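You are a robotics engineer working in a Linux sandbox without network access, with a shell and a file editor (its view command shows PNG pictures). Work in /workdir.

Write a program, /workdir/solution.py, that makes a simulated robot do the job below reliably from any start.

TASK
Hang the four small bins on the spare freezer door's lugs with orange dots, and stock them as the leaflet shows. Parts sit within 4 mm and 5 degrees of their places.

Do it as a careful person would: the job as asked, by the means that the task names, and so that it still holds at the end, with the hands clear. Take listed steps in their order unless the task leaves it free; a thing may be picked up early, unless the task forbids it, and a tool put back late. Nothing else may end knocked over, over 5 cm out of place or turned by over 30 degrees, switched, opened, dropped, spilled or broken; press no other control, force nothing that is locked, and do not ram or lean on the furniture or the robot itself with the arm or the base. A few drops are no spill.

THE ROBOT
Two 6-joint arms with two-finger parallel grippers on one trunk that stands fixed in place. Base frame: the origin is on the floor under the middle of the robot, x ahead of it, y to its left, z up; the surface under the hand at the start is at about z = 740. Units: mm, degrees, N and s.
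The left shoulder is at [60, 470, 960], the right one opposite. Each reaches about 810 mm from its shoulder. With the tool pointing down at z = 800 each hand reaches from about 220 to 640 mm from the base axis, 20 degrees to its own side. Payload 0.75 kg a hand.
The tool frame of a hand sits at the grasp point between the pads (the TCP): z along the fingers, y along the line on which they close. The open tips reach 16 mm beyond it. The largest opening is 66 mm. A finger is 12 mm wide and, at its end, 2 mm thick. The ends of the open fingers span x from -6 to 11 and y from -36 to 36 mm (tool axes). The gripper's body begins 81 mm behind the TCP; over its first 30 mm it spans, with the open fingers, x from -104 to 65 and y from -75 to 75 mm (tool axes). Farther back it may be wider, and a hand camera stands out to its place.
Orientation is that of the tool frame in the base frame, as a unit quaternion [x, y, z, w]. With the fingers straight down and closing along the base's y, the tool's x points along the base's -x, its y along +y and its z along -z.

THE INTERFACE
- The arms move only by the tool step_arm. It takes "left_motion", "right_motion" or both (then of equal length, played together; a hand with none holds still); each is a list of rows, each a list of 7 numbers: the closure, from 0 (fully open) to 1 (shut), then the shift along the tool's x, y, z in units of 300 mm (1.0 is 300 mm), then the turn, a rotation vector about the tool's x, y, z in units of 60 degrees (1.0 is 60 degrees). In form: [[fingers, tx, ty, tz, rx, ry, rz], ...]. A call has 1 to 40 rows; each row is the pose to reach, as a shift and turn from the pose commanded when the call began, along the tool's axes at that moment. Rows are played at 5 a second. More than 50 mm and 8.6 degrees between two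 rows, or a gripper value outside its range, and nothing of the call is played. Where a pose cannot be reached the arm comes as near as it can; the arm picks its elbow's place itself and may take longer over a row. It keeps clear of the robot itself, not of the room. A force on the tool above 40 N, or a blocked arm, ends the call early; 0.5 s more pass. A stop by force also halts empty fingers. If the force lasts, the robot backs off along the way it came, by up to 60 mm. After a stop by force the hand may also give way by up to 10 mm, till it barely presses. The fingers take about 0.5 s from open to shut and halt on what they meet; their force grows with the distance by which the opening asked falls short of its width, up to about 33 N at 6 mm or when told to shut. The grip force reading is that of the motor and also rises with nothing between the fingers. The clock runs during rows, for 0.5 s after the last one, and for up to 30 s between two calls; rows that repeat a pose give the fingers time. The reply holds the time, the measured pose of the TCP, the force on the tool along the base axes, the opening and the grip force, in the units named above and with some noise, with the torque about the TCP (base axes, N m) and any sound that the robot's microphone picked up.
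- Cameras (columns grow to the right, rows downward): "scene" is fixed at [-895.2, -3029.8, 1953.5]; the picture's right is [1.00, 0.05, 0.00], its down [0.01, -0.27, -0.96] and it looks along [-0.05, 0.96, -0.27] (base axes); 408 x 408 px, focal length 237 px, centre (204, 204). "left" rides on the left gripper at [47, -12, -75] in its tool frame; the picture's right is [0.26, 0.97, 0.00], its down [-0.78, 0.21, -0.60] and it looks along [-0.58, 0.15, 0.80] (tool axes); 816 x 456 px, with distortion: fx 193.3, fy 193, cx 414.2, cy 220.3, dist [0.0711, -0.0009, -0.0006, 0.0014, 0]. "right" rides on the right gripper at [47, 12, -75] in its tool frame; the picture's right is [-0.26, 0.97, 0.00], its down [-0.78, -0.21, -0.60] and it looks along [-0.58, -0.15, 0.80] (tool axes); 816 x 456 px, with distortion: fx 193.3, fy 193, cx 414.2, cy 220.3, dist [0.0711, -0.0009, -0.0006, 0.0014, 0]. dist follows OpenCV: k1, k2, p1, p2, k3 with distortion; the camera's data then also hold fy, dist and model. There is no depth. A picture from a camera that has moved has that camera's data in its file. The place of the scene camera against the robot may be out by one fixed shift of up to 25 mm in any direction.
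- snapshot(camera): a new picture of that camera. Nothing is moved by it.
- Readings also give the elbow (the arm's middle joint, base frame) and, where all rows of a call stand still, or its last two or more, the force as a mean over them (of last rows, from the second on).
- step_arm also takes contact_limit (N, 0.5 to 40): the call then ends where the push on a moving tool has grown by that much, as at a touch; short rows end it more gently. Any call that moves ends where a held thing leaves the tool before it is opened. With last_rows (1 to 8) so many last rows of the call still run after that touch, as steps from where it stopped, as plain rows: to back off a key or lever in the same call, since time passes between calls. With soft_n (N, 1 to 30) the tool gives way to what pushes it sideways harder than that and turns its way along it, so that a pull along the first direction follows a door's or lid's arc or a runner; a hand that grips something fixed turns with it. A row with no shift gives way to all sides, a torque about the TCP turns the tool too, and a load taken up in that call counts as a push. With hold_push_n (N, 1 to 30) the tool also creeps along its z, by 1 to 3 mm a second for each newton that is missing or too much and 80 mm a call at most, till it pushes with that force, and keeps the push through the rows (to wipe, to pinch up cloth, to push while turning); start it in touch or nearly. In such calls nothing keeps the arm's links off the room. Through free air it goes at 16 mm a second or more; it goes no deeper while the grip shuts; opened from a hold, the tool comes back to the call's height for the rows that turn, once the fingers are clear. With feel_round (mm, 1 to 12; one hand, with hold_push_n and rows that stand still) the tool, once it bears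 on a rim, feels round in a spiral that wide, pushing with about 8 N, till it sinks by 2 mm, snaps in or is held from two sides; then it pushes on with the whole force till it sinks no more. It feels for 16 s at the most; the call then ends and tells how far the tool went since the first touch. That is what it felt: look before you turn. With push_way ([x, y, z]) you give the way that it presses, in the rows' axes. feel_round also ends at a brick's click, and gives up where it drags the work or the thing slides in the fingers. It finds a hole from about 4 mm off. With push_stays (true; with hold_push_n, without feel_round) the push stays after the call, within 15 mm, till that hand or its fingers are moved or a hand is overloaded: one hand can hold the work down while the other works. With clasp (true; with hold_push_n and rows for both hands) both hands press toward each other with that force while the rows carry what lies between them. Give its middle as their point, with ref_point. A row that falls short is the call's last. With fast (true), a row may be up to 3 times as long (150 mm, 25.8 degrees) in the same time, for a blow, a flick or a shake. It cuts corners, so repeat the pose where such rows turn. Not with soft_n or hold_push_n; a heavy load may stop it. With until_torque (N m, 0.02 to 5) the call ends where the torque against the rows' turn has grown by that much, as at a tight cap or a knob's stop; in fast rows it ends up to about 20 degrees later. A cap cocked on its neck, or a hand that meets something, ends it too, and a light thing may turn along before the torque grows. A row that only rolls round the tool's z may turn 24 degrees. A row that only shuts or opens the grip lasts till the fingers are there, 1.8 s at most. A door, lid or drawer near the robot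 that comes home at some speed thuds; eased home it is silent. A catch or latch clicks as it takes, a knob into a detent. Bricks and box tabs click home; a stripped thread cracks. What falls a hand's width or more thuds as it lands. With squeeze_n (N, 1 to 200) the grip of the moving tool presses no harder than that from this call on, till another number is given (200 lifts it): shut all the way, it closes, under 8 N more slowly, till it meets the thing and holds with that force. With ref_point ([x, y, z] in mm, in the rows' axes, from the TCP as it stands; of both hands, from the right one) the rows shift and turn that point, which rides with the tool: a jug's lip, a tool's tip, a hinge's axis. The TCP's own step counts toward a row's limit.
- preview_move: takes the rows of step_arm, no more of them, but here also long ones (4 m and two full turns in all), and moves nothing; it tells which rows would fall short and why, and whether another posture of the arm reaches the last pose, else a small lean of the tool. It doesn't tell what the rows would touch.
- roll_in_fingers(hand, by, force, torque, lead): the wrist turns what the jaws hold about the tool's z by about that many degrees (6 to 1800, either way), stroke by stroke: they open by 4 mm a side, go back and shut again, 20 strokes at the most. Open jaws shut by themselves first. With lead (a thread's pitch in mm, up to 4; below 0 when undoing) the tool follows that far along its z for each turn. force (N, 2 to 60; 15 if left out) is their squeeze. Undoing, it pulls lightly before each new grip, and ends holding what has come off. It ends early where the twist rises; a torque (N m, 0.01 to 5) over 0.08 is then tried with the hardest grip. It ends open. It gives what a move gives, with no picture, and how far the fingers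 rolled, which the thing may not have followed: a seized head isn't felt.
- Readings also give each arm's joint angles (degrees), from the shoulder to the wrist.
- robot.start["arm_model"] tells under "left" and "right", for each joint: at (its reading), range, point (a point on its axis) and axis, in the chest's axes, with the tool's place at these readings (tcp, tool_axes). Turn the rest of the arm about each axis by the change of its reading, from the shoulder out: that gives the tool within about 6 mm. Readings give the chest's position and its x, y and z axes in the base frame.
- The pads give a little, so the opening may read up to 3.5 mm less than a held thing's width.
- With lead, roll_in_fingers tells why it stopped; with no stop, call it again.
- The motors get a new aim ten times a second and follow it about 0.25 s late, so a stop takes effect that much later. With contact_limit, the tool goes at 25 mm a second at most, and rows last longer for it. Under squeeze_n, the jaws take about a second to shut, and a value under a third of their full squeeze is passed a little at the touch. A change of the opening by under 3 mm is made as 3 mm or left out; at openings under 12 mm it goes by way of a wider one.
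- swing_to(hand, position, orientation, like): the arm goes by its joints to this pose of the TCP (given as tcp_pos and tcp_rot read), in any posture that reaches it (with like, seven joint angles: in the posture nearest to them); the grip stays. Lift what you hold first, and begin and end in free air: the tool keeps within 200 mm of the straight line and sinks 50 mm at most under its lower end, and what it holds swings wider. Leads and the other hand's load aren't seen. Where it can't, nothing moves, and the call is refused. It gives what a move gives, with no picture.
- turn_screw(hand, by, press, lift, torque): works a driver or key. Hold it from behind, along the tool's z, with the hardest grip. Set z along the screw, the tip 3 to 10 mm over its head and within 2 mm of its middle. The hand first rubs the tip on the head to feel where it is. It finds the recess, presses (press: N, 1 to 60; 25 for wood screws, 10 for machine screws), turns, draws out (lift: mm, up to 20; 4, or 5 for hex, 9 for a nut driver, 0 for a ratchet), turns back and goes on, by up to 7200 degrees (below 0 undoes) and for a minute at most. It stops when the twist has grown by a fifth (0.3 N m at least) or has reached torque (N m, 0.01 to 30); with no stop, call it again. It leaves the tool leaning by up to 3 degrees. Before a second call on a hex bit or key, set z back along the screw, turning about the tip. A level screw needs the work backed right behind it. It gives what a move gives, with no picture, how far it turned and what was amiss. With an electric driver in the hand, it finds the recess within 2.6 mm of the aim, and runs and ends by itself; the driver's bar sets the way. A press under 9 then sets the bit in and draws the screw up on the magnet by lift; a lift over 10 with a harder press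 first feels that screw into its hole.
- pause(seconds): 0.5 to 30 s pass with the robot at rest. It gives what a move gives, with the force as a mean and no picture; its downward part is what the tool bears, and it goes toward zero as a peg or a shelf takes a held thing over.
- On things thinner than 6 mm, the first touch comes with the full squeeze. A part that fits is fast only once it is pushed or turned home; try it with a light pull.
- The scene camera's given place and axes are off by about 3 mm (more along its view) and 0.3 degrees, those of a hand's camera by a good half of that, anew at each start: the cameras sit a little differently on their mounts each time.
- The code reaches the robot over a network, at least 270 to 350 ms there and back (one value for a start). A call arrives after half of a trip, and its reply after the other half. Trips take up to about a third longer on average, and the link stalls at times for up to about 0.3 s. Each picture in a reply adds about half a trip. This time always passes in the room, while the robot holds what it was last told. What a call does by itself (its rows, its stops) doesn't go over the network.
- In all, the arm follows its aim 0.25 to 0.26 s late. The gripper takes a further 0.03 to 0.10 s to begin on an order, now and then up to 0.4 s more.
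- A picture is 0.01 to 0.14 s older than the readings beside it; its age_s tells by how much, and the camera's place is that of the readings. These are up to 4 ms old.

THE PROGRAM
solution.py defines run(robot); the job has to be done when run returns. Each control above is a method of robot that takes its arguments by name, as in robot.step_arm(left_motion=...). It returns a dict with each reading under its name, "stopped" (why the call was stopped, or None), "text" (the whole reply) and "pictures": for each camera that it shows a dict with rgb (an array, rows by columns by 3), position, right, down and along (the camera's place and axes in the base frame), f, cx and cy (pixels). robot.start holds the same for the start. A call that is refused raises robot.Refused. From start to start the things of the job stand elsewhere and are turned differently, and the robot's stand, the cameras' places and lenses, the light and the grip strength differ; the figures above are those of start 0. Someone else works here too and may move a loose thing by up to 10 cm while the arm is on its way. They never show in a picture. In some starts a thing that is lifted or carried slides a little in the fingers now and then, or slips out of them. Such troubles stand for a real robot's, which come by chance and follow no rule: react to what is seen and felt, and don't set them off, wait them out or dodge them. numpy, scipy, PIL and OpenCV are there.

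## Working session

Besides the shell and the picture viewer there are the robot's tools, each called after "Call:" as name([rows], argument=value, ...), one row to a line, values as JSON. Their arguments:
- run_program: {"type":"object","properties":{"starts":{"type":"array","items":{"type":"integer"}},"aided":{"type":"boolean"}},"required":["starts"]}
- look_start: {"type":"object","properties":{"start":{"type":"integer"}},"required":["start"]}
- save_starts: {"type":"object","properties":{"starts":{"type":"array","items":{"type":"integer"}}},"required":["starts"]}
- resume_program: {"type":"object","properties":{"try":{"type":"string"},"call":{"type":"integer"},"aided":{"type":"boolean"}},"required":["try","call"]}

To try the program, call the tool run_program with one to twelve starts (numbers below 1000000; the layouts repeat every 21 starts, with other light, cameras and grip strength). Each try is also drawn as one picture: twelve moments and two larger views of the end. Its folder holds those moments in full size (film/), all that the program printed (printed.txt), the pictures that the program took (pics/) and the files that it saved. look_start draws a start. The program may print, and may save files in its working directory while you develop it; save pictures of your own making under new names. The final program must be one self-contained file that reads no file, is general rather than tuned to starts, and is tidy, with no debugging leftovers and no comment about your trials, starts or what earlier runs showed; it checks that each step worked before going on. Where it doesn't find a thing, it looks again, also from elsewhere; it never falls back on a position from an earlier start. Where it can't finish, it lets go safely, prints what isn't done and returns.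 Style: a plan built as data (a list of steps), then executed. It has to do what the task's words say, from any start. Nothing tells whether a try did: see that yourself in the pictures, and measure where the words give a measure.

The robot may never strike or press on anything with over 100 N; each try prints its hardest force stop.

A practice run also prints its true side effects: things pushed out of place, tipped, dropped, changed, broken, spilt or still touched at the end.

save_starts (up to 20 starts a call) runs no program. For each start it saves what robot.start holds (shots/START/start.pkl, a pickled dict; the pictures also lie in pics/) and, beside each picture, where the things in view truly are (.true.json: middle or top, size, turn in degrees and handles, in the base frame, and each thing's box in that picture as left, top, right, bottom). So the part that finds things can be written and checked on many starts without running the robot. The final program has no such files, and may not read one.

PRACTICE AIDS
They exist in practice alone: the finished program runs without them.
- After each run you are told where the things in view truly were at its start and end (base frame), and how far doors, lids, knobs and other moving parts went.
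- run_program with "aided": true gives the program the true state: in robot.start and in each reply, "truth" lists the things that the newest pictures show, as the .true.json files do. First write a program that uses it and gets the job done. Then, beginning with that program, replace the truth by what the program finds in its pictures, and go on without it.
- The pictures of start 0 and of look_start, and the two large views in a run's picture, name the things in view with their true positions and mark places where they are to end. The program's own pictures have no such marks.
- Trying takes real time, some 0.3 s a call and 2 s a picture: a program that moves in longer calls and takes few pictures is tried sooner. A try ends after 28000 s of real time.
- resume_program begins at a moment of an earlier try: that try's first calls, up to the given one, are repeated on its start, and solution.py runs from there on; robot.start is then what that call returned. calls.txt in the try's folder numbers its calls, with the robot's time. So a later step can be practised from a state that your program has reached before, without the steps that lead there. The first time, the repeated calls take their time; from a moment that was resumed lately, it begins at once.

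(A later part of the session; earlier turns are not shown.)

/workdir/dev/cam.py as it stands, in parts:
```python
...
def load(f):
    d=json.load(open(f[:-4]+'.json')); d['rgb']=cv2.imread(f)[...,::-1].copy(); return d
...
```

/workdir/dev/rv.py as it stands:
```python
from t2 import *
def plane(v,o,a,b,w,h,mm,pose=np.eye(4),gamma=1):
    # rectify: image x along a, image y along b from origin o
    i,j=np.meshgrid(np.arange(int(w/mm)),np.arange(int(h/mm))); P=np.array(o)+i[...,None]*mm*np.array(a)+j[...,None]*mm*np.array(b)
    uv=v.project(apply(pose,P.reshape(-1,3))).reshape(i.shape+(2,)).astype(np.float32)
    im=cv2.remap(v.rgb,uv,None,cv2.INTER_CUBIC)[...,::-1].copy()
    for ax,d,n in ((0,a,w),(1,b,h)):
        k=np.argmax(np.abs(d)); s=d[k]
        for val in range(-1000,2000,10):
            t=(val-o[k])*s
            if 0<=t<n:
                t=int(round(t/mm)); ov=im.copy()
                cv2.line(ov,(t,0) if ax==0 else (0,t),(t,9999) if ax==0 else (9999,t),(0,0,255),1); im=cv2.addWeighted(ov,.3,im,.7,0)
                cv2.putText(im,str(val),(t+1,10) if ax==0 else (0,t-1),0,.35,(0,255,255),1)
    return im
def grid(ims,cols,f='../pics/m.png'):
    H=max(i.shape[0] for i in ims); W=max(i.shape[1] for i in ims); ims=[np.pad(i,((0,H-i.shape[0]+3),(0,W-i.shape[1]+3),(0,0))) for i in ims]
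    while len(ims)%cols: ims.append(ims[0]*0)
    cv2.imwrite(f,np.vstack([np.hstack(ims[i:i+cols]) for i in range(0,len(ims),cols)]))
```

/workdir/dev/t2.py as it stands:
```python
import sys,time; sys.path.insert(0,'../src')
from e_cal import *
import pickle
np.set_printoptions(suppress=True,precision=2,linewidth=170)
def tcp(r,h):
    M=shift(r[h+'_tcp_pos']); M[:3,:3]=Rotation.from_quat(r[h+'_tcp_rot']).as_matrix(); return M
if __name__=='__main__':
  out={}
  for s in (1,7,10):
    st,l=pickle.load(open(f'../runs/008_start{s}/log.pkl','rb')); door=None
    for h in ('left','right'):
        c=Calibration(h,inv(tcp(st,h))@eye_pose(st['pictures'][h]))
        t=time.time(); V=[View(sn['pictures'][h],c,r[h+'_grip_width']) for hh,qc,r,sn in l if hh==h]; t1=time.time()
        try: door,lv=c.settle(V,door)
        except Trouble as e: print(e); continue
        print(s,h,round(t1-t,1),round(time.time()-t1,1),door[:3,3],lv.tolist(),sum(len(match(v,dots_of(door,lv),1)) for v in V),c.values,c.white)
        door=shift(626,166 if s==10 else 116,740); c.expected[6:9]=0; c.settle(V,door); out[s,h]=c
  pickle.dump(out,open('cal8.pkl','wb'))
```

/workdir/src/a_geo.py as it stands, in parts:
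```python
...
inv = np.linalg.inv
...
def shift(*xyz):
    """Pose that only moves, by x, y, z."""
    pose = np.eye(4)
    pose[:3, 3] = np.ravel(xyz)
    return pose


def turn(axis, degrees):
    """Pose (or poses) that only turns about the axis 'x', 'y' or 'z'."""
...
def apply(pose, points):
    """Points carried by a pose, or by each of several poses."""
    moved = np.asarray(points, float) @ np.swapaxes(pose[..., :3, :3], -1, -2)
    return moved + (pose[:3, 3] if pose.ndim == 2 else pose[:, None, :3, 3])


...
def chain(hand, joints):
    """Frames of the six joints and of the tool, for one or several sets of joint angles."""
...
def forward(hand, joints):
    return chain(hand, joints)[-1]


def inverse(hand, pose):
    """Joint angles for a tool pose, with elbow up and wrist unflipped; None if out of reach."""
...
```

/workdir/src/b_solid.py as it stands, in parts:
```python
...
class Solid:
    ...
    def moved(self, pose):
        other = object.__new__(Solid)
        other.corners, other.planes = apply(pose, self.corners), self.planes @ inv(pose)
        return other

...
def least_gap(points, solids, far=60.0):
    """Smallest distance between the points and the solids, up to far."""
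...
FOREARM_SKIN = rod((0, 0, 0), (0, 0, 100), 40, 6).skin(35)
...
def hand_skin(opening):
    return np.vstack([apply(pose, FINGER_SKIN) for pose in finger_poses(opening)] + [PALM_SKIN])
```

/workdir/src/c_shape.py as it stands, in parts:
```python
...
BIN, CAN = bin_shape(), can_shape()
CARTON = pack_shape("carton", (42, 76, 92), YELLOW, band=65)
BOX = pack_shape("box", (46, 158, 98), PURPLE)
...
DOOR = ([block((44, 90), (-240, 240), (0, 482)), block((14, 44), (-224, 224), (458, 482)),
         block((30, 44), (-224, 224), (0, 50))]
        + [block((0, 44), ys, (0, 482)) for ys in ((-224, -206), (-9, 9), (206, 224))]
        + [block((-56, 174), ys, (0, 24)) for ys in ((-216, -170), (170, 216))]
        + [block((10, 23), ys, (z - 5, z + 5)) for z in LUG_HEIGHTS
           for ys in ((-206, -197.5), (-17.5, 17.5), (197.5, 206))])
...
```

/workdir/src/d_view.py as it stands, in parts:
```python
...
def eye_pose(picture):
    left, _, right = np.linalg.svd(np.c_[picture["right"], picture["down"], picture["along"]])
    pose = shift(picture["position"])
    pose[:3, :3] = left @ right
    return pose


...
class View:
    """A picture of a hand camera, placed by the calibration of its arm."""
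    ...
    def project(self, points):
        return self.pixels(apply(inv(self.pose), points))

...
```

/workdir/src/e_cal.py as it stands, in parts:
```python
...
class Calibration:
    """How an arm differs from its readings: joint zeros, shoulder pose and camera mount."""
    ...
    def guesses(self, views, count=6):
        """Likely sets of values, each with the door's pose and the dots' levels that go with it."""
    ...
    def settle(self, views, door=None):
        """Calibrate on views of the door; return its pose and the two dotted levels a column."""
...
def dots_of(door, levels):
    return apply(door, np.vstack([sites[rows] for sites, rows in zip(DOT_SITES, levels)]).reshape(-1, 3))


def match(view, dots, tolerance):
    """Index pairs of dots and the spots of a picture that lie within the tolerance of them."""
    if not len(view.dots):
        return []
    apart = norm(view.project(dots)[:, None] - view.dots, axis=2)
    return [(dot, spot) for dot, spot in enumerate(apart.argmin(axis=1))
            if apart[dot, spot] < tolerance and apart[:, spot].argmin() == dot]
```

View /workdir/start0/pics/000_left.png

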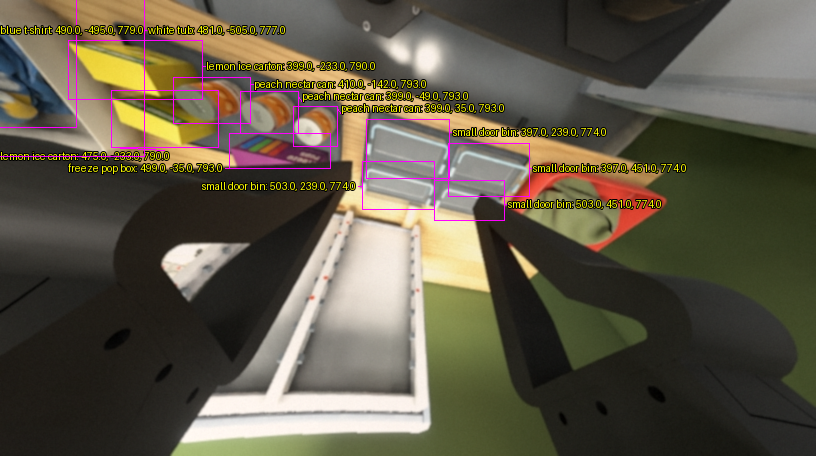

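```bash
cd /workdir; ls runs/009_start2 runs/009_start2/pics | head -40; cat runs/009_start2/printed.txt; python3 -c "
import pickle
import sys; sys.path.insert(0,'src')
st,log,cals=pickle.load(open('runs/009_start2/log.pkl','rb'))
print(st.keys())
for t in log[9][3]: print(t)
"
```

```text
runs/009_start2:
calls.txt
film
film.png
log.pkl
pics
printed.txt
solution.py

runs/009_start2/pics:
000_left.json
000_left.png
000_right.json
000_right.png
000_scene.json
000_scene.png
005_left.json
005_left.png
007_left.json
007_left.png
010_left.json
010_left.png
012_left.json
012_left.png
015_left.json
015_left.png
017_left.json
017_left.png
020_left.json
020_left.png
023_left.json
023_left.png
025_left.json
025_left.png
028_left.json
028_left.png
046_right.json
046_right.png
048_right.json
048_right.png
left [626. 102. 740.] [[0, 4], [1, 5]] 47
[2.4 2.7 0.8 1.8] [1.5 1.  0.8 1.3]
the right camera does not find the door's orange dots
[0.6 0.4 0.3 1.5] [2.2 0.5 2.5 0.6]
T [66. 42.]
dict_keys(['stopped', 'text', 't', 'left_tcp_pos', 'left_tcp_rot', 'left_wrist_force', 'left_moment', 'left_grip_width', 'left_gripper_force', 'left_joint angles', 'left_elbow', 'right_tcp_pos', 'right_tcp_rot', 'right_wrist_force', 'right_moment', 'right_grip_width', 'right_gripper_force', 'right_joint angles', 'right_elbow', 'chest position', 'chest axes', 'truth', 'arm_model'])
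{'name': 'small door bin', 'centre': [397.0, 451.0, 774.0], 'size': [193.0, 84.0, 60.0], 'yaw': -90.0, 'tilt': 0, 'foot_top_z': [744.0, 804.0]}
{'name': 'small door bin', 'centre': [397.0, 239.0, 774.0], 'size': [193.0, 84.0, 60.0], 'yaw': -90.0, 'tilt': 0, 'foot_top_z': [744.0, 804.0]}
{'name': 'small door bin', 'centre': [503.0, 451.0, 774.0], 'size': [193.0, 84.0, 60.0], 'yaw': -90.0, 'tilt': 0, 'foot_top_z': [744.0, 804.0]}
{'name': 'small door bin', 'centre': [503.0, 239.0, 774.0], 'size': [193.0, 84.0, 60.0], 'yaw': -90.0, 'tilt': 0, 'foot_top_z': [744.0, 804.0]}
{'name': 'peach nectar can', 'centre': [399.0, 35.0, 793.0], 'size': [52.0, 52.0, 98.0], 'yaw': -110.0, 'tilt': 0, 'foot_top_z': [744.0, 842.0]}
{'name': 'peach nectar can', 'centre': [399.0, -49.0, 793.0], 'size': [52.0, 52.0, 98.0], 'yaw': -85.0, 'tilt': 0, 'foot_top_z': [744.0, 842.0]}
{'name': 'peach nectar can', 'centre': [624.0, -194.0, 789.0], 'size': [52.0, 52.0, 98.0], 'yaw': -89.0, 'tilt': 0, 'foot_top_z': [740.0, 838.0]}
{'name': 'lemon ice carton', 'centre': [399.0, -233.0, 790.0], 'size': [76.0, 42.0, 92.0], 'yaw': -87.0, 'tilt': 0, 'foot_top_z': [744.0, 836.0]}
{'name': 'lemon ice carton', 'centre': [488.0, -234.0, 790.0], 'size': [76.0, 42.0, 92.0], 'yaw': 29.0, 'tilt': 0, 'foot_top_z': [744.0, 836.0]}
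{'name': 'freeze pop box', 'centre': [499.0, -35.0, 793.0], 'size': [158.0, 46.0, 98.0], 'yaw': -88.0, 'tilt': 0, 'foot_top_z': [744.0, 842.0]}
{'name': 'bin tray', 'centre': [451.0, 345.0, 747.0], 'size': [430.0, 220.0, 14.0], 'yaw': -90.0, 'tilt': 0, 'foot_top_z': [740.0, 754.0]}
{'name': 'spare freezer door', 'centre': [685.0, 116.0, 981.0], 'size': [480.0, 230.0, 482.0], 'yaw': -90.0, 'tilt': 0, 'foot_top_z': [740.0, 1222.0]}
{'name': 'blue t-shirt', 'centre': [490.0, -495.0, 779.0], 'corners': [[381.0, -427.0, 748.0], [462.0, -595.0, 750.0], [590.0, -559.0, 752.0], [528.0, -410.0, 754.0]], 'top_z': 872.0, 'own_corners': [[409.0, -490.0, 746.0], [485.0, -472.0, 745.0], [506.0, -593.0, 745.0], [429.0, -422.0, 747.0]], 'lies_open': 0.17, 'neck': [582.0, -548.0, 746.0]}
{'name': 'white tub', 'centre': [481.0, -505.0, 777.0], 'size': [300.0, 230.0, 75.0], 'yaw': -90.0, 'tilt': 0, 'foot_top_z': [740.0, 815.0]}
```

```bash
cd /workdir/dev; cat > t5.py <<'E'
from rv import *
SS=(0,2,3,6,10,12,15,19)
def load(s):
    st,log,cals=pickle.load(open(f'../runs/009_start{s}/log.pkl','rb'))
    return st,log,cals
if __name__=='__main__':
  out={}
  for s in SS:
    st,log,cals=load(s); door=shift(626,166 if s==10 else 116,740)
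    tr=[t for t in log[9][3] if 'door' in t['name'] and 'spare' in t['name']][0]; door=shift(tr['centre'][0]-59,tr['centre'][1],740)
    for h in ('left','right'):
        c=Calibration(h,cals[h]['mount']); V=[View(p,c,o) for hh,o,p,t,e in log if hh==h]
        t=time.time()
        try:
            d,lv=c.settle(V,door); n=[len(match(v,dots_of(d,lv),1)) for v in V]
            print(s,h,tr['yaw'],door[:3,3],round(time.time()-t,1),lv.tolist(),sum(n),n,[len(v.dots) for v in V],c.values[:12],c.white)
        except Trouble as e: print(s,h,e,[len(v.dots) for v in V])
        out[s,h]=c
  pickle.dump(out,open('cal9.pkl','wb'))
E
python3 t5.py
```

```text
0 left -90.0 [626. 116. 740.] 1.3 [[0, 4], [1, 5]] 48 [5, 6, 6, 5, 4, 4, 4, 5, 6, 3] [7, 10, 9, 6, 5, 8, 15, 12, 14, 6] [  0.49   0.21  -1.17  -3.68  -1.47   1.11 -10.44   0.17  -2.43   0.31   0.28  -0.87] [201.14 187.05 174.04]
0 right -90.0 [626. 116. 740.] 1.3 [[0, 4], [1, 5]] 42 [6, 5, 6, 4, 3, 5, 3, 2, 5, 3] [13, 18, 14, 29, 6, 9, 8, 4, 9, 4] [-0.17 -0.33 -0.04  1.54  1.72 -0.11  5.73 -2.24  0.73  0.03  0.39 -0.31] [119.73 109.76 101.26]
2 left -90.0 [626. 116. 740.] 1.1 [[0, 4], [1, 5]] 47 [4, 6, 6, 6, 5, 4, 3, 3, 7, 3] [5, 13, 10, 15, 9, 11, 16, 7, 12, 4] [-0.25 -0.11 -0.17  1.76 -1.43 -0.13 -6.57 -0.49  0.66 -0.24  0.3   0.45] [192.16 176.78 162.3 ]
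2 right the right camera does not find the door's orange dots [7, 4, 9, 7, 3, 5, 6, 7, 7, 3]
3 left -90.0 [626. 116. 740.] 1.2 [[0, 4], [1, 5]] 44 [4, 6, 6, 6, 4, 3, 4, 3, 5, 3] [5, 12, 11, 10, 8, 10, 17, 5, 24, 6] [-0.11 -0.05  0.33  1.11  0.71  0.35  3.48  2.47 -0.87  0.   -0.2   0.19] [183.06 168.97 162.65]
3 right -90.0 [626. 116. 740.] 1.2 [[0, 4], [1, 5]] 44 [6, 5, 6, 4, 4, 5, 5, 3, 4, 2] [12, 10, 9, 10, 5, 7, 8, 6, 7, 3] [ 0.23 -0.04  0.46 -2.62  1.11  1.59  6.23  2.26  1.86 -0.16 -0.06  0.42] [172.34 169.78 171.6 ]
6 left -90.0 [626. 116. 740.] 1.2 [[0, 4], [1, 5]] 46 [4, 6, 6, 6, 5, 3, 4, 3, 5, 4] [4, 11, 11, 16, 9, 7, 13, 11, 7, 7] [-0.53 -0.01 -0.42  4.36 -0.8  -2.41 -5.73  4.29 -0.18 -0.16  0.2   0.93] [191.78 182.22 176.83]
6 right -90.0 [626. 116. 740.] 1.2 [[0, 4], [1, 5]] 48 [6, 5, 6, 5, 4, 5, 5, 3, 5, 4] [6, 8, 6, 11, 5, 6, 7, 7, 8, 6] [-0.39 -0.24 -0.83  3.45  2.4  -0.49  4.35 -4.39 -2.39  0.25  0.43 -0.7 ] [153.86 150.23 145.21]
10 left -90.0 [626. 166. 740.] 1.1 [[0, 4], [1, 5]] 39 [5, 2, 4, 3, 5, 4, 2, 5, 5, 4] [11, 12, 10, 12, 8, 9, 14, 12, 12, 6] [ 0.01  0.11 -0.05  0.18  0.11 -0.76  1.73  1.32  0.29 -0.07 -0.04 -0.02] [196.25 174.51 155.85]
10 right -90.0 [626. 166. 740.] 1.2 [[0, 4], [1, 5]] 47 [6, 5, 7, 3, 3, 6, 6, 3, 7, 1] [16, 12, 15, 10, 3, 9, 15, 9, 15, 5] [ 0.04 -0.15  0.11 -0.83  0.16 -1.19 -0.79  1.45  1.1  -0.09  0.15  0.07] [211.8  199.85 189.09]
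12 left -90.0 [626. 116. 740.] 1.3 [[0, 4], [1, 5]] 44 [4, 6, 6, 5, 3, 3, 4, 4, 6, 3] [4, 12, 13, 11, 8, 13, 22, 25, 35, 4] [ 0.02 -0.01 -0.34 -0.32  0.3   0.37 -1.97 -0.82 -1.41 -0.07  0.14 -0.04] [231.48 211.38 193.06]
12 right -90.0 [626. 116. 740.] 1.2 [[0, 4], [1, 5]] 42 [5, 4, 6, 5, 4, 4, 4, 3, 5, 2] [13, 15, 13, 30, 4, 5, 9, 9, 9, 3] [ 0.15  0.34 -0.14 -1.43 -0.75  3.77 -2.11  1.94  0.51  0.02 -0.25  0.27] [231.31 206.95 191.86]
15 left -90.0 [626. 116. 740.] 1.0 [[0, 4], [1, 5]] 44 [4, 6, 6, 5, 3, 3, 4, 4, 6, 3] [6, 9, 8, 21, 4, 7, 11, 8, 9, 3] [ 0.05  0.19 -0.48 -0.53  1.42  0.28  1.58 -1.67 -0.58  0.09  0.06 -0.09] [214.61 211.76 212.59]
15 right -90.0 [626. 116. 740.] 1.0 [[0, 4], [1, 5]] 44 [6, 5, 6, 4, 4, 4, 5, 2, 4, 4] [11, 9, 11, 7, 6, 5, 11, 7, 7, 5] [ 0.14  0.18 -0.13 -1.03 -0.29 -2.64 -0.74  1.08  0.87 -0.07 -0.04  0.25] [202.79 208.   207.74]
19 left -90.0 [626. 116. 740.] 1.0 [[0, 4], [1, 5]] 46 [4, 6, 6, 4, 5, 4, 5, 4, 5, 3] [6, 8, 7, 8, 9, 8, 13, 7, 14, 4] [ 0.31 -0.25 -0.02 -2.88 -0.15 -0.73 -1.88 -2.64  0.85  0.16  0.34 -0.56] [217.83 213.14 209.58]
19 right -90.0 [626. 116. 740.] 1.0 [[0, 4], [1, 5]] 42 [4, 3, 7, 4, 3, 5, 4, 3, 5, 4] [8, 8, 9, 8, 9, 7, 6, 11, 10, 6] [ 0.21 -0.32 -0.23 -2.23 -0.74 -0.73 -4.    3.56 -0.33 -0.09  0.37  0.37] [255.86 255.48 253.05]
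```

```bash
cd /workdir/dev; cat > t6.py <<'E'
from t5 import *
st,log,cals=load(2); h='right'
c=Calibration(h,cals[h]['mount']); V=[View(p,c,o) for hh,o,p,t,e in log if hh==h]
D=dots_of(shift(626,116,740),[[0,4],[1,5]]); ims=[]
for v in V[:9]:
    im=v.rgb[...,::-1].copy()
    for p in v.dots: cv2.circle(im,tuple(p.round().astype(int)),7,(255,0,0),1)
    for p in v.project(D): cv2.drawMarker(im,tuple(p.round().astype(int)),(0,255,0),0,6)
    ims.append(im)
grid(ims[:6],2)
for g in c.guesses(V): print(g[0][:9],g[1][:3,3],g[2].tolist())
E
python3 t6.py
```

```text
[ 0.    0.    0.   -2.5   0.   -2.5  -5.05  4.24 -0.72] [626. 120. 740.] [[0, 4], [0, 1]]
[ 0.    0.    0.   -2.5   2.5   0.   -0.59  9.43  2.12] [626. 102. 740.] [[0, 4], [0, 1]]
[ 0.    0.    0.   -2.5   0.    0.   -5.05  4.24 -0.72] [626. 108. 740.] [[0, 1], [1, 5]]
[ 0.    0.    0.   -5.    2.5   0.   -5.66 13.76  1.12] [626.  90. 740.] [[0, 1], [0, 1]]
[ 0.    0.    0.    0.    2.5  -2.5   4.53  5.11  2.83] [598. 102. 740.] [[0, 1], [0, 1]]
[ 0.    0.    0.   -2.5   0.   -5.   -5.05  4.24 -0.72] [626. 126. 740.] [[0, 4], [0, 1]]
```

View /workdir/pics/m.png

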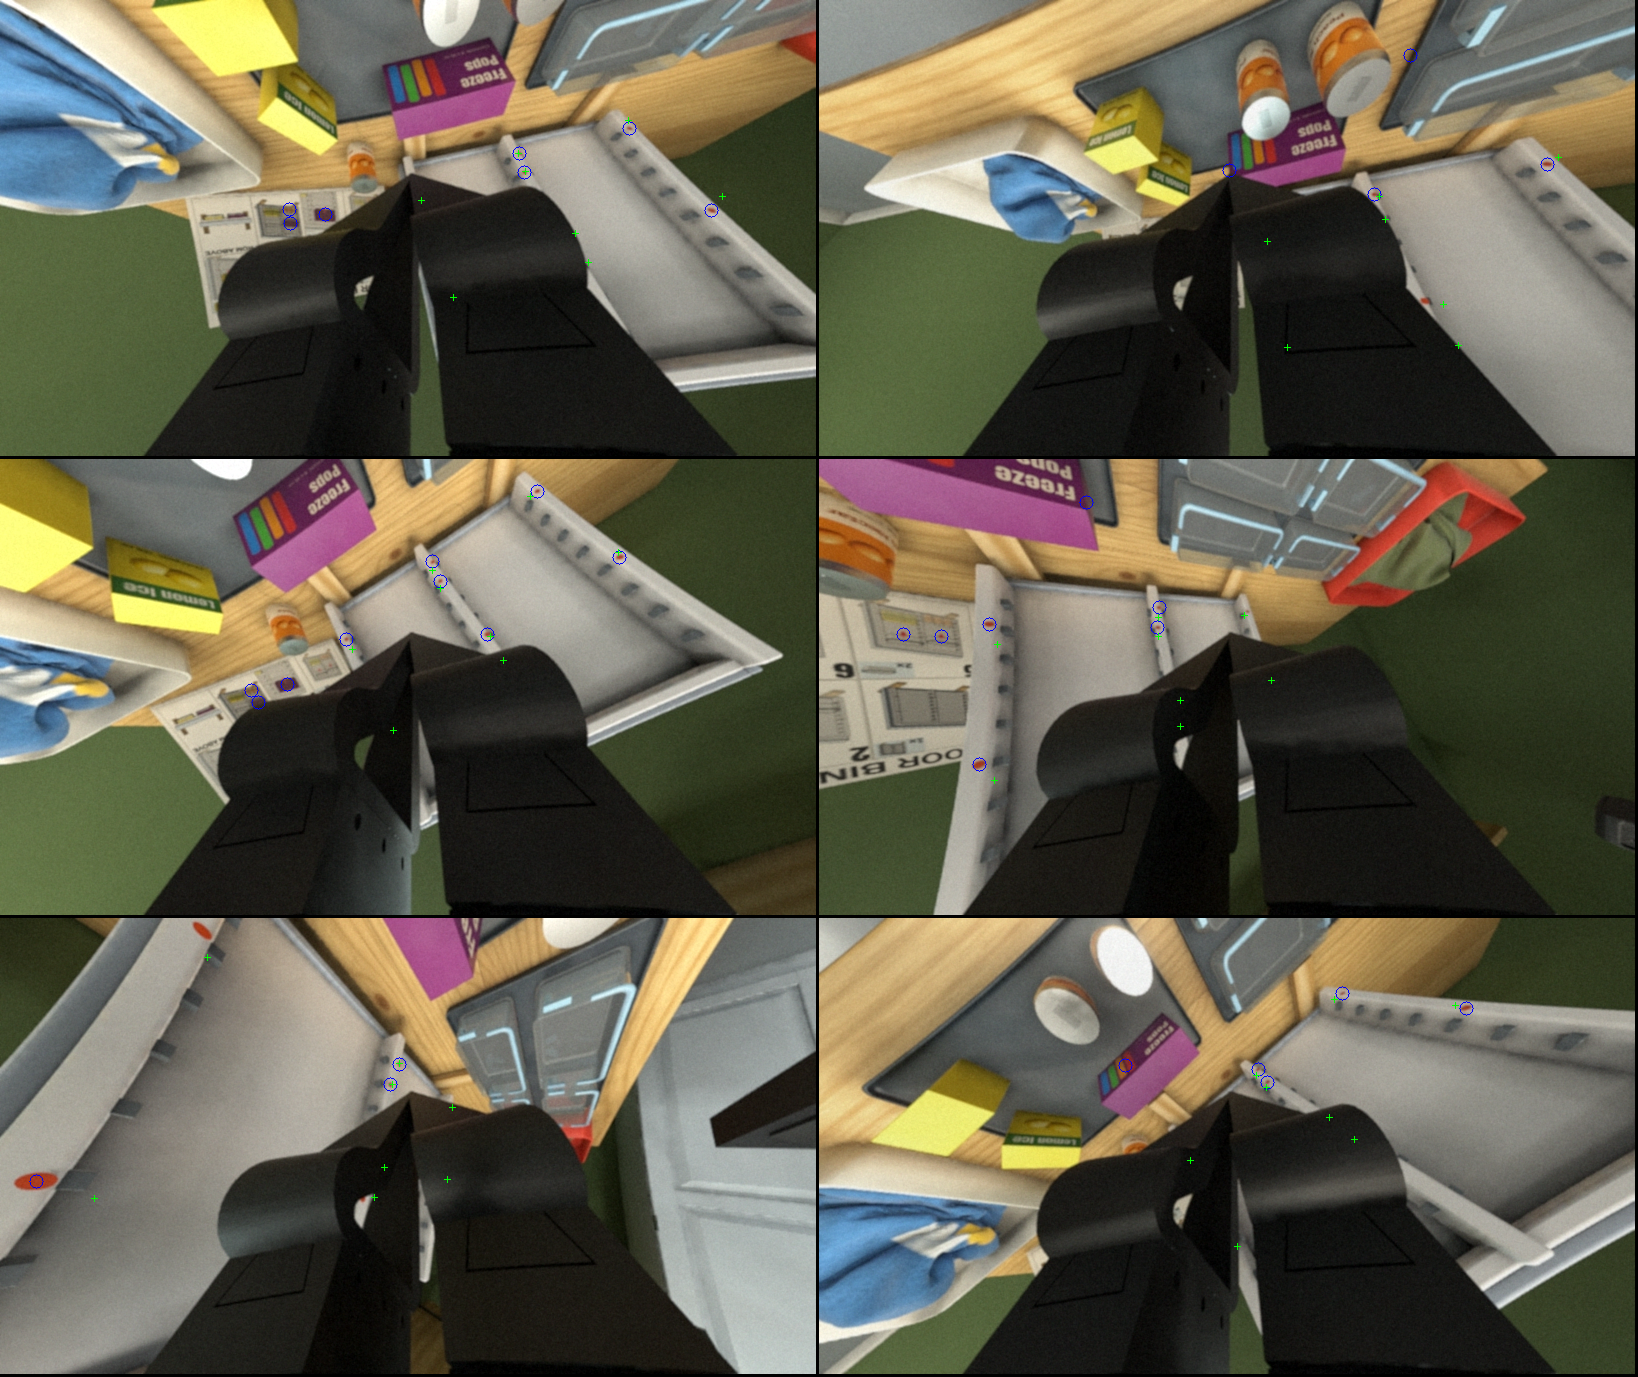

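```bash
cd /workdir/dev; cat ex4.py p4.py; cat > t7.py <<'E'
from t2 import *
# precision of the joint readings vs camera pose
for s in (1,):
    st,l=pickle.load(open(f'../runs/008_start{s}/log.pkl','rb'))
    cal=pickle.load(open('cal8.pkl','rb'))
    A=[];B=[];C=[]
    for h,qc,r,sn in l:
        c=cal[s,h]; qv=inverse(h,eye_pose(sn['pictures'][h])@inv(c.mount)); qr=np.delete(sn[h+'_joint angles'],2); qt=inverse(h,tcp(sn,h))
        if h=='left': A.append(qr-qv); B.append(qt-qv); C.append(np.r_[forward(h,qr)[:3,3]-tcp(sn,h)[:3,3],forward(h,qv)[:3,3]-tcp(sn,h)[:3,3]])
    for X in (A,B,C): print(np.mean(X,0),np.std(X,0))
E
python3 t7.py
```

```text
import pickle,time
def run(robot):
    a=Arm(robot,'left'); log=[]
    M=aim((520,170,950),-30,38); a.travel(M,[]); q0=a.command.copy()
    def step(tag,q,wig=0):
        a.send(([q+[0,0,0,0,0,wig]] if wig else [q])+[q,q]); log.append((tag,q-q0,a.joints-q0))
    for wig in (0,-2):
        for d in list(np.arange(1,11))+list(np.arange(9,-11,-1))+list(np.arange(-9,1)):
            step(f'ramp{wig}',q0+0.1*d*np.array([.6,1,1,1,1,1]),wig)
    step('big',q0+1.3,-2)
    for t in (0.5,0.5,1,2,4,8):
        a.note(robot.pause(seconds=t)); log.append((f'pause{t}',a.command-q0,a.joints-q0))
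    step('x',q0); rng=np.random.default_rng(0)
    for k in range(30): step('rand',q0+rng.uniform(-.8,.8,6),-2)
    pickle.dump(log,open('log.pkl','wb'))
import pickle,numpy as np,cv2,glob
l=pickle.load(open(sorted(glob.glob('runs/*_start0/log.pkl'))[-1],'rb'))
np.set_printoptions(suppress=True,precision=2,linewidth=170)
ims=[]
for tag in ('ramp0','ramp-2','rand'):
    c=np.array([x[1] for x in l if x[0]==tag]); r=np.array([x[2] for x in l if x[0]==tag]); row=[]
    for j in range(6):
        im=np.full((240,240,3),255,np.uint8); m=np.mean([x[2][j] for x in l if x[0]=='ramp-2'])
        for g in np.arange(-1,1.1,.5): 
            k=int(120+g*110); cv2.line(im,(k,0),(k,260),(220,220,220)); cv2.line(im,(0,k),(260,k),(220,220,220))
        P=np.c_[120+c[:,j]*110,120-(r[:,j]-m)*110].astype(np.int32); cv2.polylines(im,[P],False,(200,120,0))
        for p in P: cv2.circle(im,tuple(map(int,p)),2,(0,0,255),-1)
        cv2.putText(im,f'{tag} J{j+1} {m:.2f}',(3,12),0,.4,(0,0,0)); row.append(im)
    ims.append(np.hstack(row))
cv2.imwrite('pics/m.png',np.vstack(ims))
for x in l:
    if x[0][:3] in('big','pau'): print(x[0],x[2]-x[1])Traceback (most recent call last):
  File "/workdir/dev/t7.py", line 8, in <module>
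    c=cal[s,h]; qv=inverse(h,eye_pose(sn['pictures'][h])@inv(c.mount)); qr=np.delete(sn[h+'_joint angles'],2); qt=inverse(h,tcp(sn,h))
                                                                                     ~~^^^^^^^^^^^^^^^^^^^
KeyError: 'left_joint angles'
```

```bash
cd /workdir/dev; sed -i "s/sn\[h+'_joint angles'\]/r[h+'_joint angles']/; s/tcp(sn,h)/tcp(r,h)/g" t7.py; python3 t7.py; cd ..; python3 dev/p4.py
```

```text
[ 0.01  0.03 -0.08  0.03  0.11 -0.04] [0.06 0.1  0.15 0.12 0.08 0.1 ]
[-0.   -0.04  0.07  0.04 -0.01  0.01] [0.04 0.09 0.17 0.09 0.1  0.08]
[ 0.11 -0.24  0.11  0.29 -0.1   0.18] [0.27 0.32 0.38 0.57 0.3  0.38]
big [-0.22  0.19  0.45 -0.08 -0.02 -0.04]
pause0.5 [-0.17  0.26  0.37 -0.17  0.28  0.09]
pause0.5 [-0.16  0.25  0.44 -0.19  0.22  0.12]
pause1 [-0.17  0.3   0.39 -0.09  0.32  0.04]
pause2 [-0.14  0.3   0.47 -0.14  0.24  0.11]
pause4 [-0.13  0.37  0.48 -0.09  0.28  0.11]
pause8 [-0.05  0.4   0.57 -0.32  0.22  0.24]
```

View /workdir/pics/m.png

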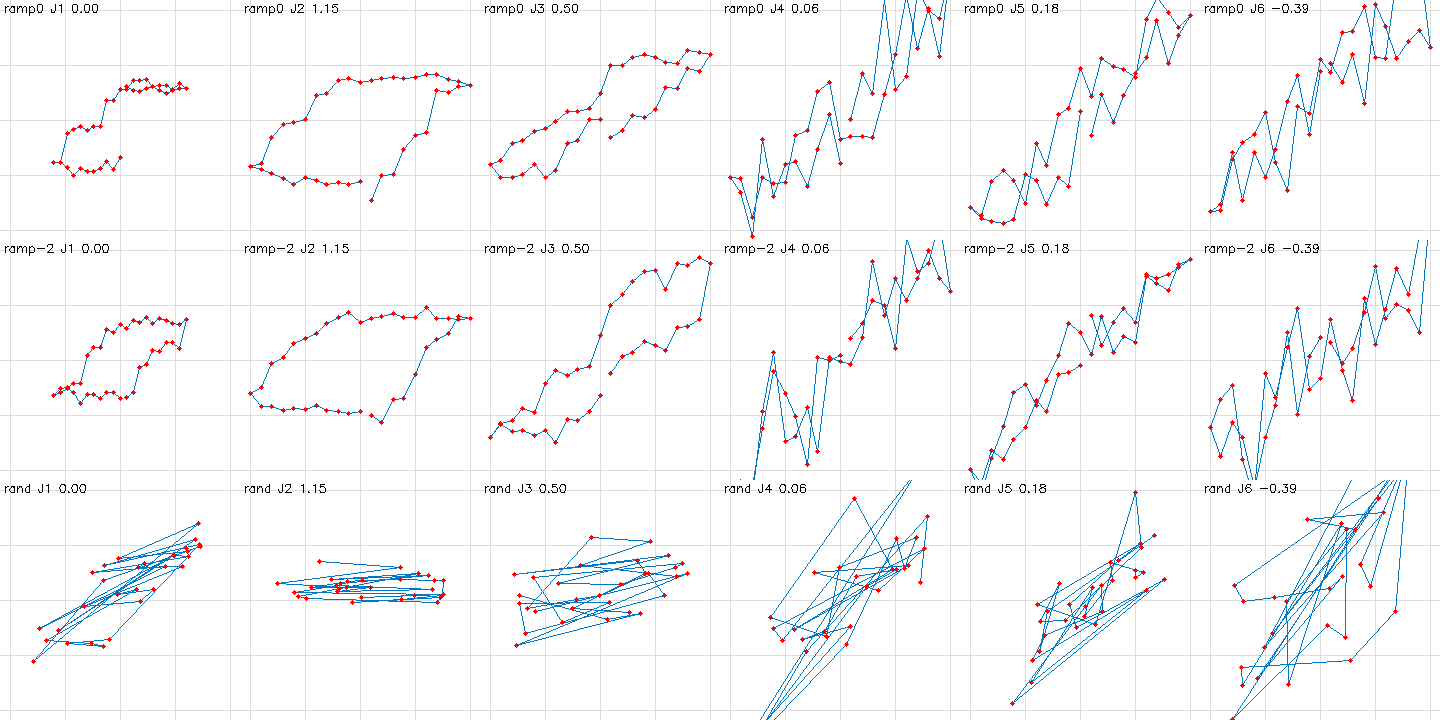

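```bash
cd /workdir/dev; python3 - <<'E'
import pickle
st=pickle.load(open('../shots/1/start.pkl','rb'))
for k,v in st['arm_model']['left'].items(): print(k,v)
E
cat > g1.py <<'E'
from t2 import *
from g_arm import *
def bins(door,cols):
    return [s.moved(door@shift(2,y,z-44)) for y,z in cols for s in BIN.solids]
def search(shape,yd,zlug,hand,doory,thetas=(0,7,14),verbose=True):
    door=shift(626,doory,740); solids=[s.moved(door) for s in DOOR]+bins(door,[(107.5,95),(-107.5,140)]+([(107.5,275),(-107.5,320)] if shape is BOX else []))
    d,w,H=shape.size; res=[]
    for th in thetas:
      item=door@shift(3-d/2,yd,zlug-41)@turn('y',-th)@shift(d/2,0,0)
      for al in (0,10,15,20,25,30,35,40):
        best=(-99,)
        for be in range(-60,61,10):
          for off in np.linspace(-(w/2-10),w/2-10,3):
            for flip in (90,-90):
                h=max(d*np.tan(np.radians(al))+6,22); op=d*np.cos(np.radians(al))+h*np.sin(np.radians(al)) if al else d
                R=turn('y',180-al)@turn('x',be)@turn('z',flip)
                c=turn('y',-al)[:3,0]
                p=np.array([-d/2,off,H-h])+c*op/2-16*R[:3,2]
                T=item@shift(p)@R
                qs=[inverse(hand,shift(0,0,z)@T) for z in (0,64)]
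                room=min(map(joint_room,qs))
                if room<0: continue
                fr=chain(hand,np.array(qs)); g=least_gap(apply(fr[6],hand_skin(op+8)),solids,20); g=least_gap(apply(fr[3],FOREARM_SKIN),solids,g)
                sc=min(g,room+4)
                if sc>best[0]: best=(round(sc,1),round(g,1),round(room,1),be,off,flip)
        if best[0]>3: res.append((th,al,best)); break
    print(shape.name,yd,hand,doory,res)
if __name__=='__main__':
  for doory in (116,166):
    for hand in ('left','right'):
        for yd in (-65.5,-149.5): search(CARTON,yd,140,hand,doory)
    search(BOX,107.5,275,'left',doory)
E
time python3 g1.py
```

```text
at [49.37, 9.03, 0.0, 53.35, 0.0, 118.72, 49.27]
range [[-175.0, 175.0], [-104.0, 70.0], [0.0, 0.0], [2.0, 178.0], [-175.0, 175.0], [-105.0, 126.0], [-175.0, 175.0]]
point [[60.0, 470.0, -48.0], [60.0, 470.0, 0.0], [60.0, 470.0, 0.0], [129.0, 389.6, 286.9], [244.3, 255.1, 379.7], [302.0, 187.9, 426.0], [300.7, 189.4, 321.3]]
axis [[0.0, 0.0, -1.0], [0.759, 0.6511, 0.0], [0.0, 0.0, 0.0], [0.759, 0.6511, 0.0], [-0.5769, 0.6725, -0.4636], [0.759, 0.6511, -0.0001], [0.0125, -0.0145, 0.9998]]
slides [False, False, False, False, False, False, False]
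tcp [299.6, 190.8, 226.3]
tool_axes [[-0.9999, 0.001, 0.0118], [0.0012, 0.9999, 0.0145], [-0.0117, 0.0145, -0.9998]]
carton -65.5 left 116 [(14, 20, (np.float64(3.8), np.float64(3.8), np.float64(8.9), 10, np.float64(28.0), -90))]
carton -149.5 left 116 [(14, 20, (np.float64(6.9), np.float64(6.9), np.float64(10.7), 40, np.float64(28.0), -90))]
carton -65.5 right 116 [(14, 25, (np.float64(3.5), np.float64(3.5), np.float64(11.7), -40, np.float64(-28.0), 90))]
carton -149.5 right 116 [(14, 25, (np.float64(4.7), np.float64(4.7), np.float64(12.3), -10, np.float64(-28.0), 90))]
box 107.5 left 116 [(7, 25, (np.float64(3.4), np.float64(3.4), np.float64(0.1), 10, np.float64(0.0), -90)), (14, 15, (np.float64(9.0), np.float64(9.0), np.float64(10.4), 20, np.float64(0.0), -90))]
carton -65.5 left 166 [(7, 25, (np.float64(6.2), np.float64(6.2), np.float64(11.8), 20, np.float64(-28.0), -90)), (14, 15, (np.float64(8.4), np.float64(8.4), np.float64(10.4), 20, np.float64(-28.0), -90))]
carton -149.5 left 166 [(7, 25, (np.float64(6.0), np.float64(6.0), np.float64(12.7), 30, np.float64(28.0), -90)), (14, 15, (np.float64(8.1), np.float64(8.1), np.float64(12.0), 30, np.float64(28.0), -90))]
carton -65.5 right 166 []
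carton -149.5 right 166 [(14, 25, (np.float64(3.7), np.float64(3.7), np.float64(1.5), -20, np.float64(-28.0), 90))]
box 107.5 left 166 [(7, 25, (np.float64(3.9), np.float64(3.9), np.float64(5.1), 0, np.float64(0.0), 90)), (14, 10, (np.float64(4.1), np.float64(4.1), np.float64(7.1), 20, np.float64(0.0), -90))]
real	0m4.294s
user	0m4.391s
sys	0m0.043s
```

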